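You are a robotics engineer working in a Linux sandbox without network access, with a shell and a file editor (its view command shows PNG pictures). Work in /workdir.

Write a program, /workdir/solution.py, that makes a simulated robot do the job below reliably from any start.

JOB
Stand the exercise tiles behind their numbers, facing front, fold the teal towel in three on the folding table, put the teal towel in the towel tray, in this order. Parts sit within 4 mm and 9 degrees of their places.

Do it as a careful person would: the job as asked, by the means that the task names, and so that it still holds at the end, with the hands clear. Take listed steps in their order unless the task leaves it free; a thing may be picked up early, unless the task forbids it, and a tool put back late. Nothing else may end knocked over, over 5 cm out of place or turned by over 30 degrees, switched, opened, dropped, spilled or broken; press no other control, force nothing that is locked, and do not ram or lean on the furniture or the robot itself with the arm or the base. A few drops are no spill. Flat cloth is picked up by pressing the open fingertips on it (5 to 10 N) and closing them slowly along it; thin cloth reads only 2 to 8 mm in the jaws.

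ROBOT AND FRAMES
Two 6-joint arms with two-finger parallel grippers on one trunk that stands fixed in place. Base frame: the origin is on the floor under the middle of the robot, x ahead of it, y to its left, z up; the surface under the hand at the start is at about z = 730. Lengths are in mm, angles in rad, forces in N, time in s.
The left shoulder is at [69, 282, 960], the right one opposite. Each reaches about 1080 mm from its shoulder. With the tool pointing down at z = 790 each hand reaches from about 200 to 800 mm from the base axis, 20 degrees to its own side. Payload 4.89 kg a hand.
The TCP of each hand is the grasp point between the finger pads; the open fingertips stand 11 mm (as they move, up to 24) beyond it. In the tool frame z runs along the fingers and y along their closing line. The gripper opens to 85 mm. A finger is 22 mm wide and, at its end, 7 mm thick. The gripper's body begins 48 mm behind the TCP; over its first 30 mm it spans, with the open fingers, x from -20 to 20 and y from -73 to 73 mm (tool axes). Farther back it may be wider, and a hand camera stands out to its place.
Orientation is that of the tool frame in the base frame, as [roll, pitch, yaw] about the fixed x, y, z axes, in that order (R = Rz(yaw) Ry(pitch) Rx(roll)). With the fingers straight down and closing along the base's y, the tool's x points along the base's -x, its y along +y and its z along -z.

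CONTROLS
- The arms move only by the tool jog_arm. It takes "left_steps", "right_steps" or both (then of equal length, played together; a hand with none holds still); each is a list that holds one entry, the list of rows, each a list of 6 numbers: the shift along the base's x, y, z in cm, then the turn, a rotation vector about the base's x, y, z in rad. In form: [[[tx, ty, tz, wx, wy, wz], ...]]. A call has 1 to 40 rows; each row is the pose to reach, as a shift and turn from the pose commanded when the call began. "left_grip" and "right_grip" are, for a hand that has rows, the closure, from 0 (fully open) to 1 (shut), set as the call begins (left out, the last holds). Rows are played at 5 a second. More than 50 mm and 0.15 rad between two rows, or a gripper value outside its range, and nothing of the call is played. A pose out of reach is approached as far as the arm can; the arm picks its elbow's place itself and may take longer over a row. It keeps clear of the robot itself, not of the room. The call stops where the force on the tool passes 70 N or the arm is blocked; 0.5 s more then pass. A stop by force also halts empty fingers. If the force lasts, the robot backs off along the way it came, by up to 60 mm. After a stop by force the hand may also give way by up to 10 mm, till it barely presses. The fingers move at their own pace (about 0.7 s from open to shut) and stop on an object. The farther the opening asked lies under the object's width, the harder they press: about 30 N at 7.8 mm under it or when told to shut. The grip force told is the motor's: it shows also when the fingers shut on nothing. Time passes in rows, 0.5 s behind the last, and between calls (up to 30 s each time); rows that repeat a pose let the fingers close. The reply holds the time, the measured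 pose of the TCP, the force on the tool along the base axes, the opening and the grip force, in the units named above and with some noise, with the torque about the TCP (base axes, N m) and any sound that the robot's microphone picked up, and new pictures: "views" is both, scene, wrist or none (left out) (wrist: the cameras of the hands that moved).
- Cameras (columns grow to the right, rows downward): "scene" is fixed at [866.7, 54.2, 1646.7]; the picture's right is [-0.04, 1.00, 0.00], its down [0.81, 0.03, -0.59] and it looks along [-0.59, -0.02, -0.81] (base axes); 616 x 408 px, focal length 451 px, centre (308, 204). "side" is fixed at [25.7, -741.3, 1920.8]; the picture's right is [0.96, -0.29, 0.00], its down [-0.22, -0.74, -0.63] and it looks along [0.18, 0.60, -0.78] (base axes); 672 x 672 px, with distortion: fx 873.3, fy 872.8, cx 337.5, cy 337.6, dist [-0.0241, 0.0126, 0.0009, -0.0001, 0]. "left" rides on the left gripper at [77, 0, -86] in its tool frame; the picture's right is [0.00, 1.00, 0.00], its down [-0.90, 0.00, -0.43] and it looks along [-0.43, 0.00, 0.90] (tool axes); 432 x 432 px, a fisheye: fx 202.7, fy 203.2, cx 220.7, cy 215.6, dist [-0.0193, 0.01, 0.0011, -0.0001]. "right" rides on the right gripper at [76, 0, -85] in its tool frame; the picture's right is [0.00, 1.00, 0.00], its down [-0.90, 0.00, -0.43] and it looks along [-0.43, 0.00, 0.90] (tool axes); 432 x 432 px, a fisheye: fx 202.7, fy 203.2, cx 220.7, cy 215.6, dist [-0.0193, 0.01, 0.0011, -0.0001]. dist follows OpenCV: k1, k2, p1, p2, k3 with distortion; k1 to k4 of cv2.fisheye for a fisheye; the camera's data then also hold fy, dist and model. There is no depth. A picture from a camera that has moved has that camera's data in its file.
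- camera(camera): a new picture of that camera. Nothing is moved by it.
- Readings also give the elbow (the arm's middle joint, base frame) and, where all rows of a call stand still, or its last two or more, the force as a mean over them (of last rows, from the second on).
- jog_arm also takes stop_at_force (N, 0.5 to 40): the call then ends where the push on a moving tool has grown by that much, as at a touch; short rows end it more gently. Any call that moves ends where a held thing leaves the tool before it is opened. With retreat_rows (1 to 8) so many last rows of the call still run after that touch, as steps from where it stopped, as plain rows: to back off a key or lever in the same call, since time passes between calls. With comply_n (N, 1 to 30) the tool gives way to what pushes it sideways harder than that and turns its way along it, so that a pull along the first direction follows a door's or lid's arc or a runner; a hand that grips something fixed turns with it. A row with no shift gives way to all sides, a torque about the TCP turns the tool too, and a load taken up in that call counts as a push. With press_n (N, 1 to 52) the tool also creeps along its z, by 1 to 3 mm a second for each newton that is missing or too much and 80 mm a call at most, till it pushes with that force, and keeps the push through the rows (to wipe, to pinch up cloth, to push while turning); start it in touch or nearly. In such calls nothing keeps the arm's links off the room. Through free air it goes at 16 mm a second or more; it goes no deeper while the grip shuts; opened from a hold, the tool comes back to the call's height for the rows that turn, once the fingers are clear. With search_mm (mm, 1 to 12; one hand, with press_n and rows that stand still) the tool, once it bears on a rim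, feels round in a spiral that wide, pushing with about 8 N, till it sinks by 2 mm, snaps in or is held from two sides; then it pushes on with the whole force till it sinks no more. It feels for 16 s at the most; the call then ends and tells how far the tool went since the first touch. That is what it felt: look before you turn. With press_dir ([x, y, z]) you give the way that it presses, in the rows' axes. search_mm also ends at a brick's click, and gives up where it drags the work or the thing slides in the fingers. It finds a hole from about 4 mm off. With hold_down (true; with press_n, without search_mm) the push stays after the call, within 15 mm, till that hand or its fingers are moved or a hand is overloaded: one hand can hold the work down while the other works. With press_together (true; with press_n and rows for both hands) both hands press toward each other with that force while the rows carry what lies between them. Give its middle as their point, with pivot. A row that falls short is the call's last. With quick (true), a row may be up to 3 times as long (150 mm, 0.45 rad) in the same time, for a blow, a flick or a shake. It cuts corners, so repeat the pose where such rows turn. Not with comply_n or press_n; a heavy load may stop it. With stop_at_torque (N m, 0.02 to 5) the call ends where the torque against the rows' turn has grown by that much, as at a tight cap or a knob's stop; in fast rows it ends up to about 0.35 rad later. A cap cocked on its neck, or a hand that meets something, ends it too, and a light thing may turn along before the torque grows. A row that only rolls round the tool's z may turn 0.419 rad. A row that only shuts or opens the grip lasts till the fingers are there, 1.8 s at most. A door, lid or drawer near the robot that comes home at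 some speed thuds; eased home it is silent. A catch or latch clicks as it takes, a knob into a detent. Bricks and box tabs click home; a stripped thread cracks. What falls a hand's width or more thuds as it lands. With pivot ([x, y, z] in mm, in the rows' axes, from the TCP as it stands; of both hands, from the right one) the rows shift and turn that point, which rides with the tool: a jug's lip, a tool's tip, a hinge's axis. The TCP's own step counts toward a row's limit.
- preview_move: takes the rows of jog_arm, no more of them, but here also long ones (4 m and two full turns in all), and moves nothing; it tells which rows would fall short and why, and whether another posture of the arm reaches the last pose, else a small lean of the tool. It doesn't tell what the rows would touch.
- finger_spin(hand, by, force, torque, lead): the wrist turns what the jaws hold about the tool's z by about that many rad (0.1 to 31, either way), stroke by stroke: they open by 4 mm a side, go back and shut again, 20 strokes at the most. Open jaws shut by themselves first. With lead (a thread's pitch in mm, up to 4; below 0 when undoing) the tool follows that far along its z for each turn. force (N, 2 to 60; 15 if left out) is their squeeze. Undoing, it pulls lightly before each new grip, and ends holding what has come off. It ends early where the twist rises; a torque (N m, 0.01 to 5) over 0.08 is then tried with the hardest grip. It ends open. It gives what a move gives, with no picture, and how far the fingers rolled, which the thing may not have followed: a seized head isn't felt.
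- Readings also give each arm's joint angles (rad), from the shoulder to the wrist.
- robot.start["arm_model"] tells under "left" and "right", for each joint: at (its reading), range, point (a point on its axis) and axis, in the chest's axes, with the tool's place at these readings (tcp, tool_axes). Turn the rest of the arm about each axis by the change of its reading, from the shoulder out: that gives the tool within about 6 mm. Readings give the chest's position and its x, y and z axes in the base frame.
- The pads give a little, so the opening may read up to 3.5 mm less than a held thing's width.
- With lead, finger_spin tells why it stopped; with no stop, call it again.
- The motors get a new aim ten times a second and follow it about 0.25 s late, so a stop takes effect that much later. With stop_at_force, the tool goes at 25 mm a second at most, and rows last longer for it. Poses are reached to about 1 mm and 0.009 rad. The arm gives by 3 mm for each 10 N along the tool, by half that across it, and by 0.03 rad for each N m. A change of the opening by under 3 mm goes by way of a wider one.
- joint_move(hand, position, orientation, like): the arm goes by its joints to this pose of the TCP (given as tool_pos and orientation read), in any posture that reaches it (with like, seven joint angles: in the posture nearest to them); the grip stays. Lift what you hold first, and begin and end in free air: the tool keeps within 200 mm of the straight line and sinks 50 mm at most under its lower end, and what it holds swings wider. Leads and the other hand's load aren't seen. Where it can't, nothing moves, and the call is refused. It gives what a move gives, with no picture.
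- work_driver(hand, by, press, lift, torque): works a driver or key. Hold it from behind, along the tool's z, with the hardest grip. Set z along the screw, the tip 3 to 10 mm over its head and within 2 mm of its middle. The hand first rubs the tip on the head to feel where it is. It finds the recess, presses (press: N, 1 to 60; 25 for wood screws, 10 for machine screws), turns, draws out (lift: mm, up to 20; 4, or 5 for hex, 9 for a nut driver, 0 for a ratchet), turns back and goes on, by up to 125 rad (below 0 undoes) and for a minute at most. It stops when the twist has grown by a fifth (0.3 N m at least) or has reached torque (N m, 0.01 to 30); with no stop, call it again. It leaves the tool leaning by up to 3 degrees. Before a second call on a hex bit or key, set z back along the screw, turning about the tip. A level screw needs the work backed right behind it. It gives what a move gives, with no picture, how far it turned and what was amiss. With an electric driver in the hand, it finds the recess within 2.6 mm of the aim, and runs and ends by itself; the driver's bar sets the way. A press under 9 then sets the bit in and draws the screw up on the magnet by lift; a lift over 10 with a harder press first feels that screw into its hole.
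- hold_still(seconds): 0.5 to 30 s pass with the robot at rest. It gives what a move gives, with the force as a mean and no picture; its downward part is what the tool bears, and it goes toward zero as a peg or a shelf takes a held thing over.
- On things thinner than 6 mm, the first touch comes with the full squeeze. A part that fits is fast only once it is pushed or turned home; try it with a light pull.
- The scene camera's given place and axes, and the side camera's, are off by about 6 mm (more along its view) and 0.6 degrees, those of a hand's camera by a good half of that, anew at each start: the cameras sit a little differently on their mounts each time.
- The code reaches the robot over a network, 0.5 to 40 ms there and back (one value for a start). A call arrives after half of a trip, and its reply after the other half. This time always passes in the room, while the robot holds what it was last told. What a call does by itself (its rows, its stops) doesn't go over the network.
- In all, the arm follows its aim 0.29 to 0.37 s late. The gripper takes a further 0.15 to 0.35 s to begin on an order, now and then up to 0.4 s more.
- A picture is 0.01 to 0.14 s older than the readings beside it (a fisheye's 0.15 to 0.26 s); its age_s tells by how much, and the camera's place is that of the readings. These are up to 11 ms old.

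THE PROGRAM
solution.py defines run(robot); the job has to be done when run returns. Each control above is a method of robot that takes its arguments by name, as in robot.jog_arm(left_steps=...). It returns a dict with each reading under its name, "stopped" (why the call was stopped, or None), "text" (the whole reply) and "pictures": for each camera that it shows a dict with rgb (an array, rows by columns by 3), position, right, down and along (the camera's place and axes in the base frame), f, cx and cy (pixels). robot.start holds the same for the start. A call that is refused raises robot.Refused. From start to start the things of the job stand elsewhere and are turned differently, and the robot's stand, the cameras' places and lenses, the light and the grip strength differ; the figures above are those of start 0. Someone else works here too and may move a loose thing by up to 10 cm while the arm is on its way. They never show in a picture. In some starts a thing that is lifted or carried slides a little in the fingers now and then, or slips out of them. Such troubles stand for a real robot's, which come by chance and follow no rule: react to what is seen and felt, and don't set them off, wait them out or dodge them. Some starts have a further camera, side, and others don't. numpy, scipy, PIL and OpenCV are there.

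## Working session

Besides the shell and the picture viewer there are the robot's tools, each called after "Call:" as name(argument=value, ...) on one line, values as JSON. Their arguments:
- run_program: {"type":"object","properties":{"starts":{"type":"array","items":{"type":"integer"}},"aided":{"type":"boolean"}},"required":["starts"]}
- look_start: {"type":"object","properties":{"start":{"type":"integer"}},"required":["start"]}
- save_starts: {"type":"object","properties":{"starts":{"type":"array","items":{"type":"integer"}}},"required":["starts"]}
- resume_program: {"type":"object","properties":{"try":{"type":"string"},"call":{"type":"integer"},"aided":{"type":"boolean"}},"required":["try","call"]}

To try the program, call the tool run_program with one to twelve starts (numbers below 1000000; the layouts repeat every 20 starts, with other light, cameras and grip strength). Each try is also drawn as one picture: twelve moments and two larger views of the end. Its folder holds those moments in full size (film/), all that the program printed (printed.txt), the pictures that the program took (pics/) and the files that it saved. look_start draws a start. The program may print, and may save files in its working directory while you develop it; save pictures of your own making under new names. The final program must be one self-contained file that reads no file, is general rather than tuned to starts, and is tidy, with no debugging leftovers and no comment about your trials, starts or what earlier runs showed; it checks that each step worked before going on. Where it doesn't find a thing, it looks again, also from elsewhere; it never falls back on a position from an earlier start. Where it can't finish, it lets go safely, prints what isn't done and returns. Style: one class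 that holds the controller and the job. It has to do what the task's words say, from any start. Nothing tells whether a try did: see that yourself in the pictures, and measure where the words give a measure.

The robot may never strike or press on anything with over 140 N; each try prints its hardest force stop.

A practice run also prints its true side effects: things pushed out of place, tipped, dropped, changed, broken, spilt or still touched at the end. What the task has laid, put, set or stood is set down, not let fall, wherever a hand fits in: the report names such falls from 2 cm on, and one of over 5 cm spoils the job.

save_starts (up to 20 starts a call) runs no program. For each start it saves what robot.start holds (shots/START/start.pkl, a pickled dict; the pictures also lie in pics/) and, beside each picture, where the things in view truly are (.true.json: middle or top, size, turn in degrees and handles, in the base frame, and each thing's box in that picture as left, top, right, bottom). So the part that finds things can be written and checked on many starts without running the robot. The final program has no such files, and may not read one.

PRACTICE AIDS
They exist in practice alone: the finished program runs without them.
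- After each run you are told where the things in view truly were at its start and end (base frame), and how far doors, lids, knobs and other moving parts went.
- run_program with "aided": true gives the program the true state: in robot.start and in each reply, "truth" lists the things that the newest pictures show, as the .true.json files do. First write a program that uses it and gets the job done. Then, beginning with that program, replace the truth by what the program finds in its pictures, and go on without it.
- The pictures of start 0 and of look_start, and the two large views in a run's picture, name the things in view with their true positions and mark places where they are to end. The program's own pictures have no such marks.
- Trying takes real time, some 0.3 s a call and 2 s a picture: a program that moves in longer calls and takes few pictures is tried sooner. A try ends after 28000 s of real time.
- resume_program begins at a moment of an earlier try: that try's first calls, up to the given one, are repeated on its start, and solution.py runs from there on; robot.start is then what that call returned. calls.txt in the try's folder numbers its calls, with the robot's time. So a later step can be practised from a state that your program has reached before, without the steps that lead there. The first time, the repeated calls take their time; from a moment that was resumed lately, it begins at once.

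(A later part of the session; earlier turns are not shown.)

View /tmp/endA.png

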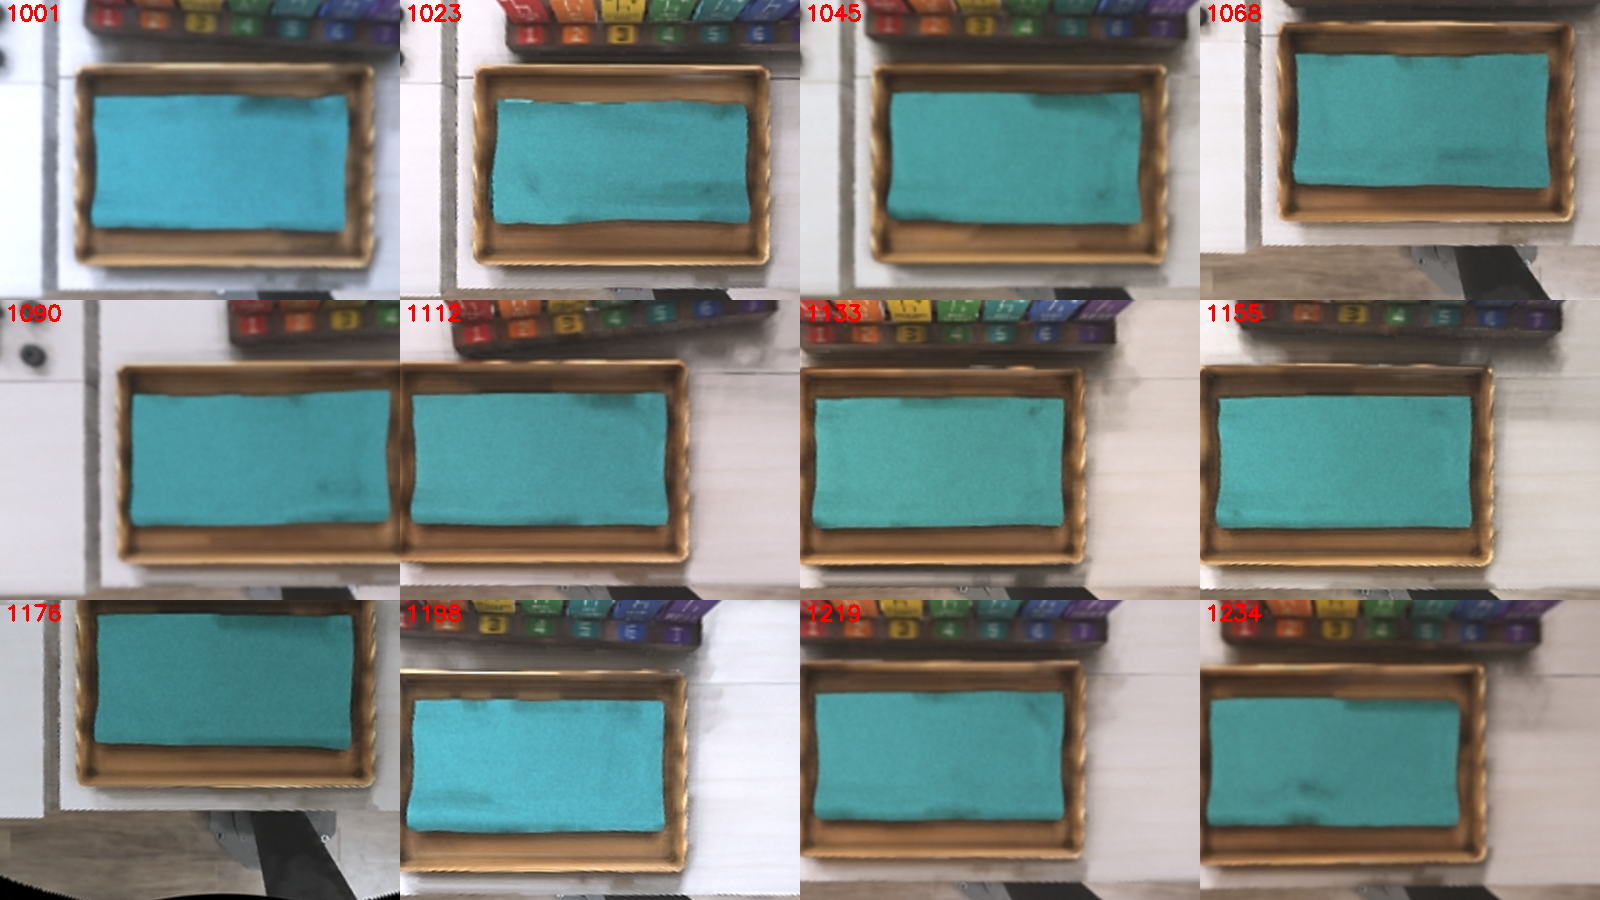

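View /tmp/endB.png

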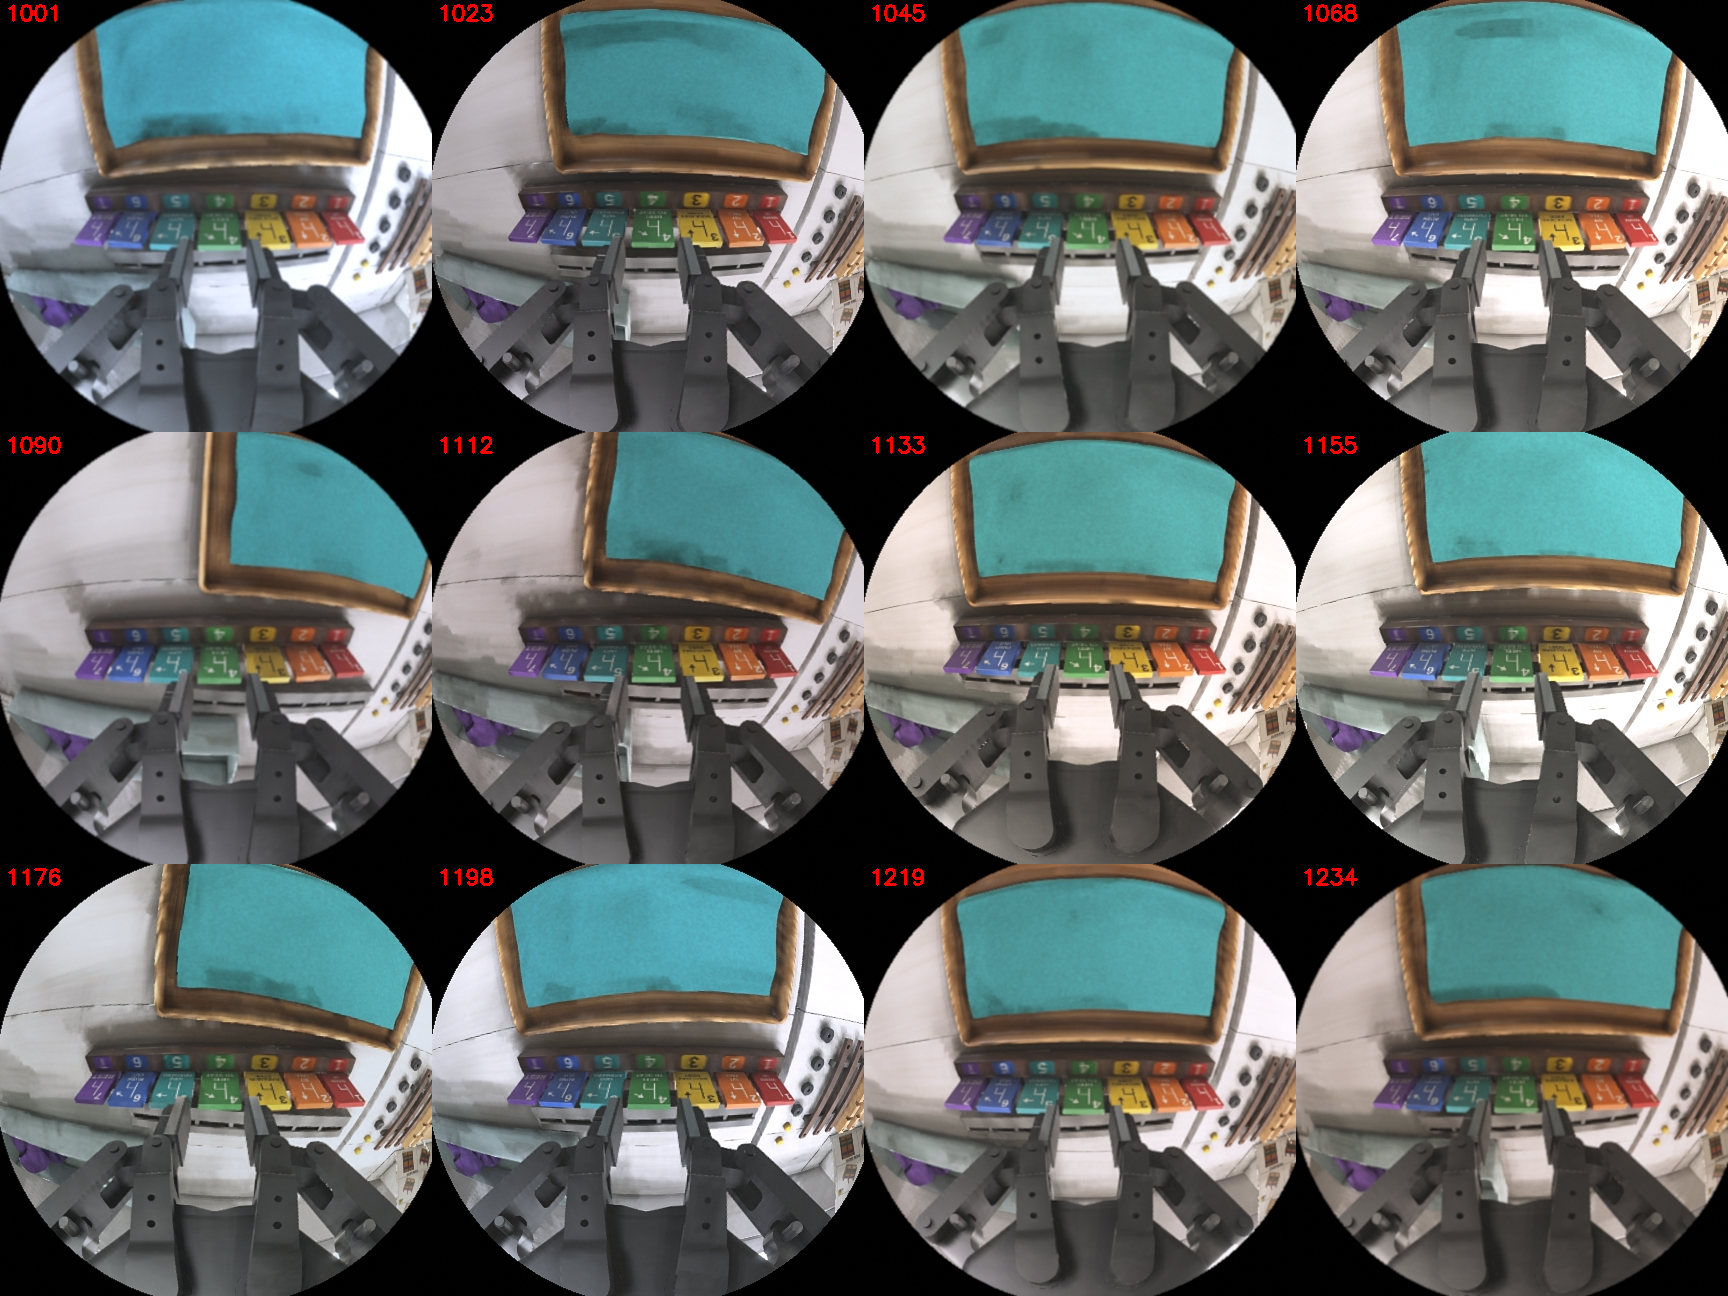

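```bash
cd /workdir; sed -n 330,760p solution.py
```

```text
    def patches(self, view, number, z):
        """Middle, area and outline at height z of each patch in a tile's colour."""
        mask = (view["saturation"] > COLOURS[number][2]) & (self.colour(view, number) > COLOURS[number][3])
        mask = cv2.morphologyEx(mask.astype(np.uint8), cv2.MORPH_CLOSE, np.ones((3, 3)))
        found = []
        for contour in cv2.findContours(mask, cv2.RETR_EXTERNAL, cv2.CHAIN_APPROX_NONE)[0]:
            if len(contour) < 10:
                continue
            outline = self.on_level(view, cv2.convexHull(contour)[:, 0], z)
            moments = cv2.moments(outline[:, :2].astype(np.float32))
            if moments["m00"] > 60:
                middle = np.array([moments["m10"], moments["m01"], z * moments["m00"]]) / moments["m00"]
                found.append((middle, moments["m00"], outline))
        return found

    def edges(self, view, image, points, outward, reach, faint):
        """Where paint ends near these points of an outline: which points, pixels, normals."""
        pixels = self.project(view, points)
        tangent = self.project(view, points + np.cross(outward, points - self.camera_pose(view)[0]) * 1e-3) - pixels
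        normal = tangent[:, ::-1] * [1, -1] / (np.linalg.norm(tangent, axis=1, keepdims=True) + 1e-9)
        normal *= np.sign(np.sum(normal * (self.project(view, points + outward) - pixels), 1))[:, None]
        steps = np.arange(-reach - 2, reach + 2.01, 0.25)
        profile = self.sample(image, pixels[:, None] + normal[:, None] * steps[:, None])
        inner, outer = profile[:, :-12], profile[:, 12:]
        fall = (inner - outer) * (1 - 0.3 * np.abs(steps[6:-6]) / reach) * (outer < 0.6 * inner)
        rows, best = np.arange(len(points)), fall.argmax(1)
        inner, outer = inner[rows, best], outer[rows, best]
        window = profile[rows[:, None], best[:, None] + np.arange(13)]
        share = np.clip((window - outer[:, None]) / (inner - outer + 1e-6)[:, None], 0, 1)
        offset = steps[best] + 0.25 * (share.sum(1) - 0.5)
        seen = (fall[rows, best] > faint) & (np.abs(offset) < reach)
        seen &= np.linalg.norm(pixels - [view["cx"], view["cy"]], axis=1) < 0.47 * image.shape[0]
        return seen, (pixels + normal * offset[:, None])[seen], normal[seen]

    @staticmethod
    def shifted(pose, change):
        """A pose (place, axes) after a shift and a turn in its own frame."""
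        return pose[0] + pose[1] @ change[:3], pose[1] @ Rotation.from_rotvec(change[3:6]).as_matrix()

    def fit(self, views, outline, pose, slack, calibrate=None, reaches=(6, 3, 2), faint=0.06):
        """Fit a thing's pose, and a camera's seat if one is named, to the colour edges in views.

        outline(eye) gives, for an eye in the thing's frame, (tile number, points, outward
        directions); slack says how far each of the six numbers of the pose may be off.
        Returns the pose and the share of the outline that lies on an edge.
        """
        scale = np.r_[slack, 1.0, 4.0, 4.0, 4.0, 0.008, 0.008, 0.008]
        x = np.zeros(13 if calibrate else 7)
        if calibrate:
            x[7:] = self.mounts[calibrate] / scale[7:]
        for reach in reaches:
            place, axes = self.shifted(pose, x[:6] * scale[:6])
            matches, total = [], 0
            for view in views:
                for number, points, outward in outline((self.camera_pose(view)[0] - place) @ axes):
                    seen, pixels, normal = self.edges(view, self.colour(view, number),
                                                      place + points @ axes.T, outward @ axes.T, reach, faint)
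                    matches.append((view, points[seen], pixels, normal))
                    total += len(points)
            matches = [(view, *(np.concatenate([m[i] for m in matches if m[0] is view]) for i in (1, 2, 3)))
                       for view in views if any(m[0] is view for m in matches)]
            if sum(len(m[1]) for m in matches) < 4:
                return pose, 0.0

            def misses(x):
                place, axes = self.shifted(pose, x[:6] * scale[:6])
                return np.concatenate([
                    np.sum((self.project(view, place + points @ axes.T,
                                         x[7:] * scale[7:] if view["name"] == calibrate else None)
                            - pixels) * normal, 1) + 0.3 * x[6]
                    for view, points, pixels, normal in matches])

            def cost(x):
                miss = misses(x)
                return np.r_[2 * miss / (1 + (miss * 2 / reach) ** 2) ** 0.25, x]

            x = least_squares(cost, x, max_nfev=12).x
            if calibrate:
                self.mounts[calibrate] = x[7:] * scale[7:]
        return self.shifted(pose, x[:6] * scale[:6]), np.sum(np.abs(misses(x)) < 1.0) / total

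    # ------------------------------------------------------------------ stand and tiles in pictures

    @staticmethod
    def level_axes(along):
        """Upright axes whose x runs in this direction on the table."""
        x = np.array([along[0], along[1], 0.0]) / np.hypot(along[0], along[1])
        return np.stack([x, np.cross(UP, x), UP], axis=1)

    @staticmethod
    def label_outline(numbers):
        """The labels' edges in the stand's frame, whose origin is the mouth of the middle slot."""
        rim = [((side * LABEL[0] / 2, y, 0), (side, 0, 0)) for side in (-1, 1) for y in (-6, -2, 2, 6)]
        rim += [((x, side * LABEL[1] / 2, 0), (0, side, 0)) for side in (-1, 1) for x in (-11, -8.5, 8.5, 11)]
        points, outward = np.array(rim, float).transpose(1, 0, 2)
        return lambda eye: [(n, points + [(n - 3) * PITCH, -LABEL_AHEAD, 0], outward) for n in numbers]

    def spot_stand(self, view):
        """The stand's pose from the row of coloured labels, or of the tiles that stand behind them; or None."""
        best, score = None, 0.3
        for z, ahead, largest in ((STAND_TOP, LABEL_AHEAD, 1000), (TILE_Z + 10, 0, 9000)):
            spots = [(n, middle) for n in range(7) for middle, area, _ in self.patches(view, n, z)
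                     if 200 < area < largest]
            rows = [[(n, at) for n, at in spots if np.linalg.norm(at - at_a - (at_b - at_a) * (n - a) / (b - a)) < 7]
                    for (a, at_a), (b, at_b) in itertools.combinations(spots, 2)
                    if a != b and abs(np.linalg.norm(at_b - at_a) / (b - a) / PITCH - 1) < 0.1]
            row = max(rows, key=len, default=[])
            if len(row) < 3:
                continue
            along, middle = np.polyfit([n - 3 for n, _ in row], [at for _, at in row], 1)
            axes = self.level_axes(along)
            pose = np.r_[middle[:2], STAND_TOP] + axes[:, 1] * ahead, axes
            pose, share = self.fit([view], self.label_outline(range(7)), pose,
                                   [10, 10, 0.01, 0.001, 0.001, 0.05], reaches=(8, 4, 2))
            if share > score:
                best, score = pose, share
        return best

    @staticmethod
    def tile_outline(number, sunk=0.0):
        """The edges of a tile that an eye sees against other things, down to where it is sunk."""
        low, high = -TILE / 2 + UP * sunk, TILE / 2

        def outline(eye):
            points, outward = [], []
            for along in range(3):
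                a, b = (along + 1) % 3, (along + 2) % 3
                for side_a, side_b in itertools.product((-1, 1), repeat=2):
                    edge, out = np.zeros(3), np.zeros(3)
                    edge[a], edge[b] = (high if side_a > 0 else low)[a], (high if side_b > 0 else low)[b]
                    shows = side_a * (eye[a] - edge[a]) > 0, side_b * (eye[b] - edge[b]) > 0
                    if shows[0] == shows[1] or (sunk and edge[2] < 0):
                        continue
                    out[a], out[b] = side_a, side_b
                    for t in np.linspace(low[along] + 2, high[along] - 2, (8, 4, 8)[along]):
                        edge[along] = t
                        sight = edge - eye
                        normal = np.cross(np.eye(3)[along], sight)
                        points.append(edge.copy())
                        outward.append(normal * np.sign(normal @ out) / np.linalg.norm(normal))
            return [(number, np.array(points), np.array(outward))]

        return outline

    def print_on(self, view, pose):
        """How much print shows on the face that a tile turns to the camera: the contrast of its upright lines."""
        place, axes = pose
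        side = np.sign((self.camera_pose(view)[0] - place) @ axes[:, 1])
        face = [[(x, side * TILE[1] / 2, z) for x in range(-16, 17)] for z in range(-8, 28)]
        grey = np.log(self.sample(view["rgb"].mean(-1) + 1, self.project(view, place + np.array(face) @ axes.T)))
        grey = gaussian_filter1d(grey, 2, axis=0)
        return np.std(grey - gaussian_filter1d(grey, 3, axis=1))

    def spot_tile(self, view, number):
        """The pose of a tile that stands upright in a slot, or None, and how well it fits the picture."""
        label = self.stand[0] + self.stand[1] @ [(number - 3) * PITCH, -LABEL_AHEAD, 0]
        label_seen = self.on_level(view, self.project(view, label), TILE_Z + 15)
        best, score = None, 0.5
        for middle, area, outline in self.patches(view, number, TILE_Z + 15):
            if not 200 < area < 9000 or np.linalg.norm(middle - label_seen) < 8:
                continue
            guesses = [self.tiles[number][1]] if number in self.tiles else [self.stand[1]]
            _, (length, width), angle = cv2.minAreaRect(outline[:, :2].astype(np.float32))
            if max(length, width) > 2 * min(length, width):
                along = self.turn(UP, angle + (90 if width > length else 0))[:, 0]
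                guesses.append(self.level_axes(along * np.sign(along @ guesses[0][:, 0])))
            for axes in guesses:
                pose, share = self.fit([view], self.tile_outline(number, SLOT_DEPTH),
                                       (middle - UP * 15, axes), [10, 10, 0.01, 0.001, 0.001, 0.15], reaches=(8, 4, 2))
                if share > score:
                    best, score = pose, share
        return best, score

    # ------------------------------------------------------------------ tiles

    def lookouts(self, near=None):
        """Pictures of the table: from above a place if one is given, then from all over."""
        eyes = [(500, 170, 1150), (480, -100, 1120), (600, 350, 1120), (350, 250, 1150), (620, 0, 1100)]
        if near is not None:
            eyes.insert(0, (near[0] - 50, near[1], 1040))
        for eye in eyes:
            yield self.look_from("left", eye, self.down([-1, 0]))

    def find_stand(self, calibrate=False):
        """Find the stand; with calibrate, also how the left camera sits on its mount."""
        for view in self.lookouts(self.stand and self.stand[0]):
            rough = self.spot_stand(view)
            if rough is None:
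                continue
            middle, (along, back, _) = rough[0] - rough[1][:, 1] * LABEL_AHEAD, rough[1].T
            stations = [(middle + UP * 195, self.down(along))]
            if calibrate:
                stations = [(middle - along * 60 + UP * 195, self.down(-along)),
                            (middle - back * 45 + UP * 245, self.turn(along, 15) @ self.down(-back)),
                            (middle + UP * 195, self.down(-back)),
                            (middle + along * 60 + UP * 195, self.down(along))]
            views = [view] + [self.look_from("left", *station) for station in stations]
            mount = self.mounts["left"]
            pose, share = self.fit(views, self.label_outline(range(7)), self.spot_stand(views[-1]) or rough,
                                   [10, 10, 0.5, 0.001, 0.001, 0.05], "left" if calibrate else None, (8, 4, 2, 2))
            if share > 0.55:
                self.stand = pose
                return view
            self.mounts["left"] = mount
        raise self.Failed("the stand is not to be seen")

    def slot(self, number):
        """The pose of a tile that stands in its slot."""
        place, axes = self.stand
        return place * [1, 1, 0] + axes[:, 0] * (number - 3) * PITCH + UP * TILE_Z, axes

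    def in_place(self, number, pose):
        """Whether a tile that is seen in this pose sits in its slot, which leaves it about 1 mm of play."""
        place, axes = self.slot(number)
        turned = np.degrees(Rotation.from_matrix(pose[1] @ axes.T).magnitude())
        return np.linalg.norm(pose[0] - place) < 6 and turned < 9

    def find_tile(self, number):
        """A tile's pose as seen from straight above it."""
        lookouts = self.lookouts(self.stand[0] + self.stand[1][:, 1] * 60)
        pose = self.tiles.get(number)
        for _ in range(10):
            if pose is None:
                view = next(lookouts, None)
                if view is None:
                    break
                pose, _ = self.spot_tile(view, number)
                continue
            self.tiles[number] = last = pose
            view = self.look_from("left", pose[0] + UP * 173, self.down(pose[1][:, 0]))
            pose, share = self.spot_tile(view, number)
            if share > 0.7 and np.linalg.norm(pose[0] - last[0]) < 20:
                self.tiles[number] = pose
                self.side = min(self.side, pose[0][1] - PITCH / 2 - 5)
                return pose
        raise self.Unseen(f"tile {number + 1} is not to be seen")

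    def in_tool(self, hand, pose):
        return (pose[0] - self.place(hand)) @ self.axes(hand), self.axes(hand).T @ pose[1]

    def from_tool(self, hand, pose):
        return self.place(hand) + self.axes(hand) @ pose[0], self.axes(hand) @ pose[1]

    def pick_tile(self, number, pose):
        """Take an upright tile by its top; its pose in the tool's frame, or None."""
        axes = self.down(pose[1][:, 0])
        grip = pose[0] + UP * (TILE[2] / 2 - 11)
        self.fly("left", grip + UP * 45, axes, grip[2] + 45, opening=32)
        seen, share = self.fit([self.look("left")], self.tile_outline(number, 68), pose,
                               [3, 3, 0.01, 0.001, 0.001, 0.05], reaches=(4, 2))
        if share < 0.5 or np.linalg.norm(seen[0] - pose[0]) > 3:
            return None
        if not self.touch("left", grip, axes):
            self.settle("left", grip, axes, 1.3)
            self.stay(["left"], 5, opening=0)
            if 3 < self.opening("left") < 11:
                place, _ = self.in_tool("left", pose)
                return place * [1, 0, 1], np.diag([1.0, -1.0, -1.0])
        self.let_go("left", 32)
        return None

    def let_go(self, hand, opening, rise=55):
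        self.stay([hand], 4, opening=opening)
        self.move(hand, self.place(hand) + UP * rise, rest=0)

    @staticmethod
    def over(goal, held, height=SLOT_DEPTH + 16):
        """The hand's pose that holds the tile this far above a pose."""
        axes = goal[1] @ held[1].T
        return goal[0] + UP * height - axes @ held[0], axes

    def carry_tile(self, goal, held):
        """Bring the held tile over a slot, by the lane behind the stand."""
        back = self.stand[1][:, 1]
        place, axes = self.over(goal, held)
        lane = place + back * (42 + (self.stand[0] - goal[0]) @ back)
        start = np.array([*self.place("left")[:2], lane[2]])
        self.move("left", start, step=15, rest=0)
        self.travel({"left": [(start + back * ((lane - start) @ back), axes), (lane, axes), (place, axes)]},
                    step=25, rest=3)

    def held_tile(self, view, number, held):
        """The tile's pose in the tool's frame, from where its top and its foot end in the picture.

        The foot's colour fades in the shade, so a second fit takes its edge against the dark slot.
        """
        top, foot = (np.array([((x, y, z), (np.sign(x), 0, np.sign(z) * 0.5)) for y in (-1.5, -0.5, 0.5, 1.5)])
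                     for x, z in ((0.7 - TILE[0] / 2, TILE[2] / 2 - 0.7), (TILE[0] / 2, -TILE[2] / 2)))
        pose = self.from_tool("left", held)
        for image, reaches in ((number, (18, 4)), ("value", (9, 3))):
            ends = [(number, top[:, 0], top[:, 1]), (image, foot[:, 0], foot[:, 1])]
            fitted, share = self.fit([view], lambda eye: ends, pose, [2, 0.01, 4, 0.001, 0.07, 0.001],
                                     reaches=reaches, faint=0.025)
            pose = fitted if share > 0.7 else pose
        seen = self.in_tool("left", pose)
        return seen if np.linalg.norm(self.foot(seen) - self.foot(held)) > 2.8 else held

    @staticmethod
    def foot(pose):
        return pose[0] - pose[1][:, 2] * TILE[2] / 2

    def feel_into_slot(self, goal, held):
        """Put one corner of the tile in, slide till the other drops, and push it home; True if it went."""
        along, back, _ = goal[1].T
        seat, upright = self.foot(goal), goal[1] @ held[1].T
        leaning = self.turn(back, 5) @ upright
        aim = seat - along * 2.5 - leaning @ self.foot(held)

        def gap():
            return (self.foot(self.from_tool("left", held)) - seat) @ goal[1]

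        self.move("left", aim + UP * (SLOT_DEPTH + 6), leaning, step=8, rest=3)
        free = self.force("left")
        self.touch("left", aim + UP * 7, force=2, step=2)
        self.stay(["left"], 3, press_n=3)
        for _ in range(11):
            push = (self.force("left") - free) @ back
            if gap()[2] < 9 or gap()[0] > 3:
                break
            on_rail = gap()[2] > SLOT_DEPTH - 0.5
            step = back * np.clip(0.6 * push - 0.3 * on_rail * gap()[1], -0.8, 0.8) + along * (0.3 if on_rail else 1.0)
            self.move("left", self.place("left") + step, step=1, press_n=3, exact=False)
        if gap()[2] < SLOT_DEPTH - 5:
            below = self.foot(self.from_tool("left", held)) * [1, 1, 0] + UP * (seat[2] - 5) - along * 0.8
            self.touch("left", below - upright @ self.foot(held), upright, step=2.5)
        return gap()[2] < 5

    def set_tile(self, number, held):
        """Stand the held tile in its slot; True if it went in."""
        self.carry_tile(self.slot(number), held)
        for _ in range(6):
            if not self.holds("left"):
                raise self.Slipped("the fingers are empty")
            if number + 1 in self.tiles and self.in_place(number + 1, self.tiles[number + 1]):
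                self.move("left", self.place("left") + UP * 30, step=15, rest=3)  # the neighbour hides the foot
            view = self.look("left")
            stand, share = self.fit([view], self.label_outline(range(number, min(number + 3, 7))),
                                    self.stand, [3, 3, 0.01, 0.001, 0.001, 0.003])
            if share < 0.5:
                self.move("left", self.place("left") + UP * 90)
                self.find_stand()
                self.fly("left", *self.over(self.slot(number), held), CLEAR + 40, rest=3)
                continue
            self.stand, held = stand, self.held_tile(view, number, held)
            if self.feel_into_slot(self.slot(number), held):
                return True
            self.move("left", self.place("left") + UP * 15, step=8, rest=0)
            self.move("left", *self.over(self.slot(number), held), step=8, rest=3)
        self.carry_tile(self.tiles[number], held)
        self.feel_into_slot(self.tiles[number], held)
        return False

    def faces_back(self, pose):
        """Whether a tile shows clearly more print from behind than from the front."""
        place, axes = pose
        eyes = [place + axes @ [0, side * 120, 170] for side in (-1, 1)]
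        front, back = (self.print_on(self.look_from("left", eye, self.down(axes[:, 0])), pose) for eye in eyes)
        return back > 3 * front

    def stray_tiles(self):
        """The tiles that do not stand in their slots with their pictures to the front."""
        for again in (False, True):
            if again:
                self.find_stand()
            middle, (along, back, _) = self.stand[0], self.stand[1].T
            views = [self.look_from("left", middle - back * ahead + UP * 210, self.turn(along, tilt) @ self.down(-back))
                     for ahead, tilt in ((40, 0), (150, 10))]
            stand, share = self.fit(views, self.label_outline(range(7)), self.stand, [3, 3, 0.01, 0.001, 0.001, 0.01])
            if share > 0.6:
                self.stand = stand
                break
        strays = []
        for number in range(7):
            pose, share = self.fit(views, self.tile_outline(number, SLOT_DEPTH), self.slot(number),
                                   [3, 2, 3, 0.03, 0.03, 0.03], reaches=(5, 3, 2))
            if share < 0.5 or not self.in_place(number, pose):
                strays.append(number)
            elif self.print_on(views[1], pose) < 0.025 and self.faces_back(pose):
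                self.tiles[number] = pose[0], self.turn(UP, 180) @ pose[1]
                strays.append(number)
        return strays

    def stand_tile(self, number):
        for _ in range(4):
            pose = self.find_tile(number)
            if self.in_place(number, pose):
                return
            held = self.pick_tile(number, pose)
            if held is None:
                continue
            try:
                went_in = self.set_tile(number, held)
            except self.Slipped:
                went_in = False
            self.let_go("left", 28)
            if went_in:
                self.tiles[number] = self.slot(number)
                return

    def stand_tiles(self):
        self.park("right")
        view = self.find_stand(calibrate=True)
        for number in range(7):
            pose, _ = self.spot_tile(view, number)
            if pose is not None:
                self.tiles[number] = pose
        strays = range(7)
        for _ in range(3):
            for number in strays:
                with contextlib.suppress(self.Unseen):
                    self.stand_tile(number)
            strays = self.stray_tiles()
            if not strays:
                return
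        raise self.Failed(f"tiles {[number + 1 for number in strays]} do not stand in their slots")

    # ------------------------------------------------------------------ towel and tray in pictures

    def chart(self, view, image, z):
        """An image laid out on the map of the table at height z; nan where the view shows nothing."""
        cells = np.stack(np.indices(MAP_SHAPE), -1) * MAP_CELL + MAP_ORIGIN
        pixels = self.project(view, np.concatenate([cells, np.full((*MAP_SHAPE, 1), z)], -1))
        shown = np.linalg.norm(pixels - [view["cx"], view["cy"]], axis=-1) < 208
        return np.where(shown & (pixels[..., 1] < view["cy"] + 20), self.sample(image, pixels), np.nan)

    def outlines(self, chart, least):
        """Outlines of where a chart is above this level, largest first."""
        mask = (cv2.GaussianBlur(np.nan_to_num(chart), (0, 0), 0.8) > least).astype(np.uint8)
        mask = cv2.morphologyEx(mask, cv2.MORPH_OPEN, np.ones((3, 3)))
        contours = cv2.findContours(mask, cv2.RETR_EXTERNAL, cv2.CHAIN_APPROX_NONE)[0]
```

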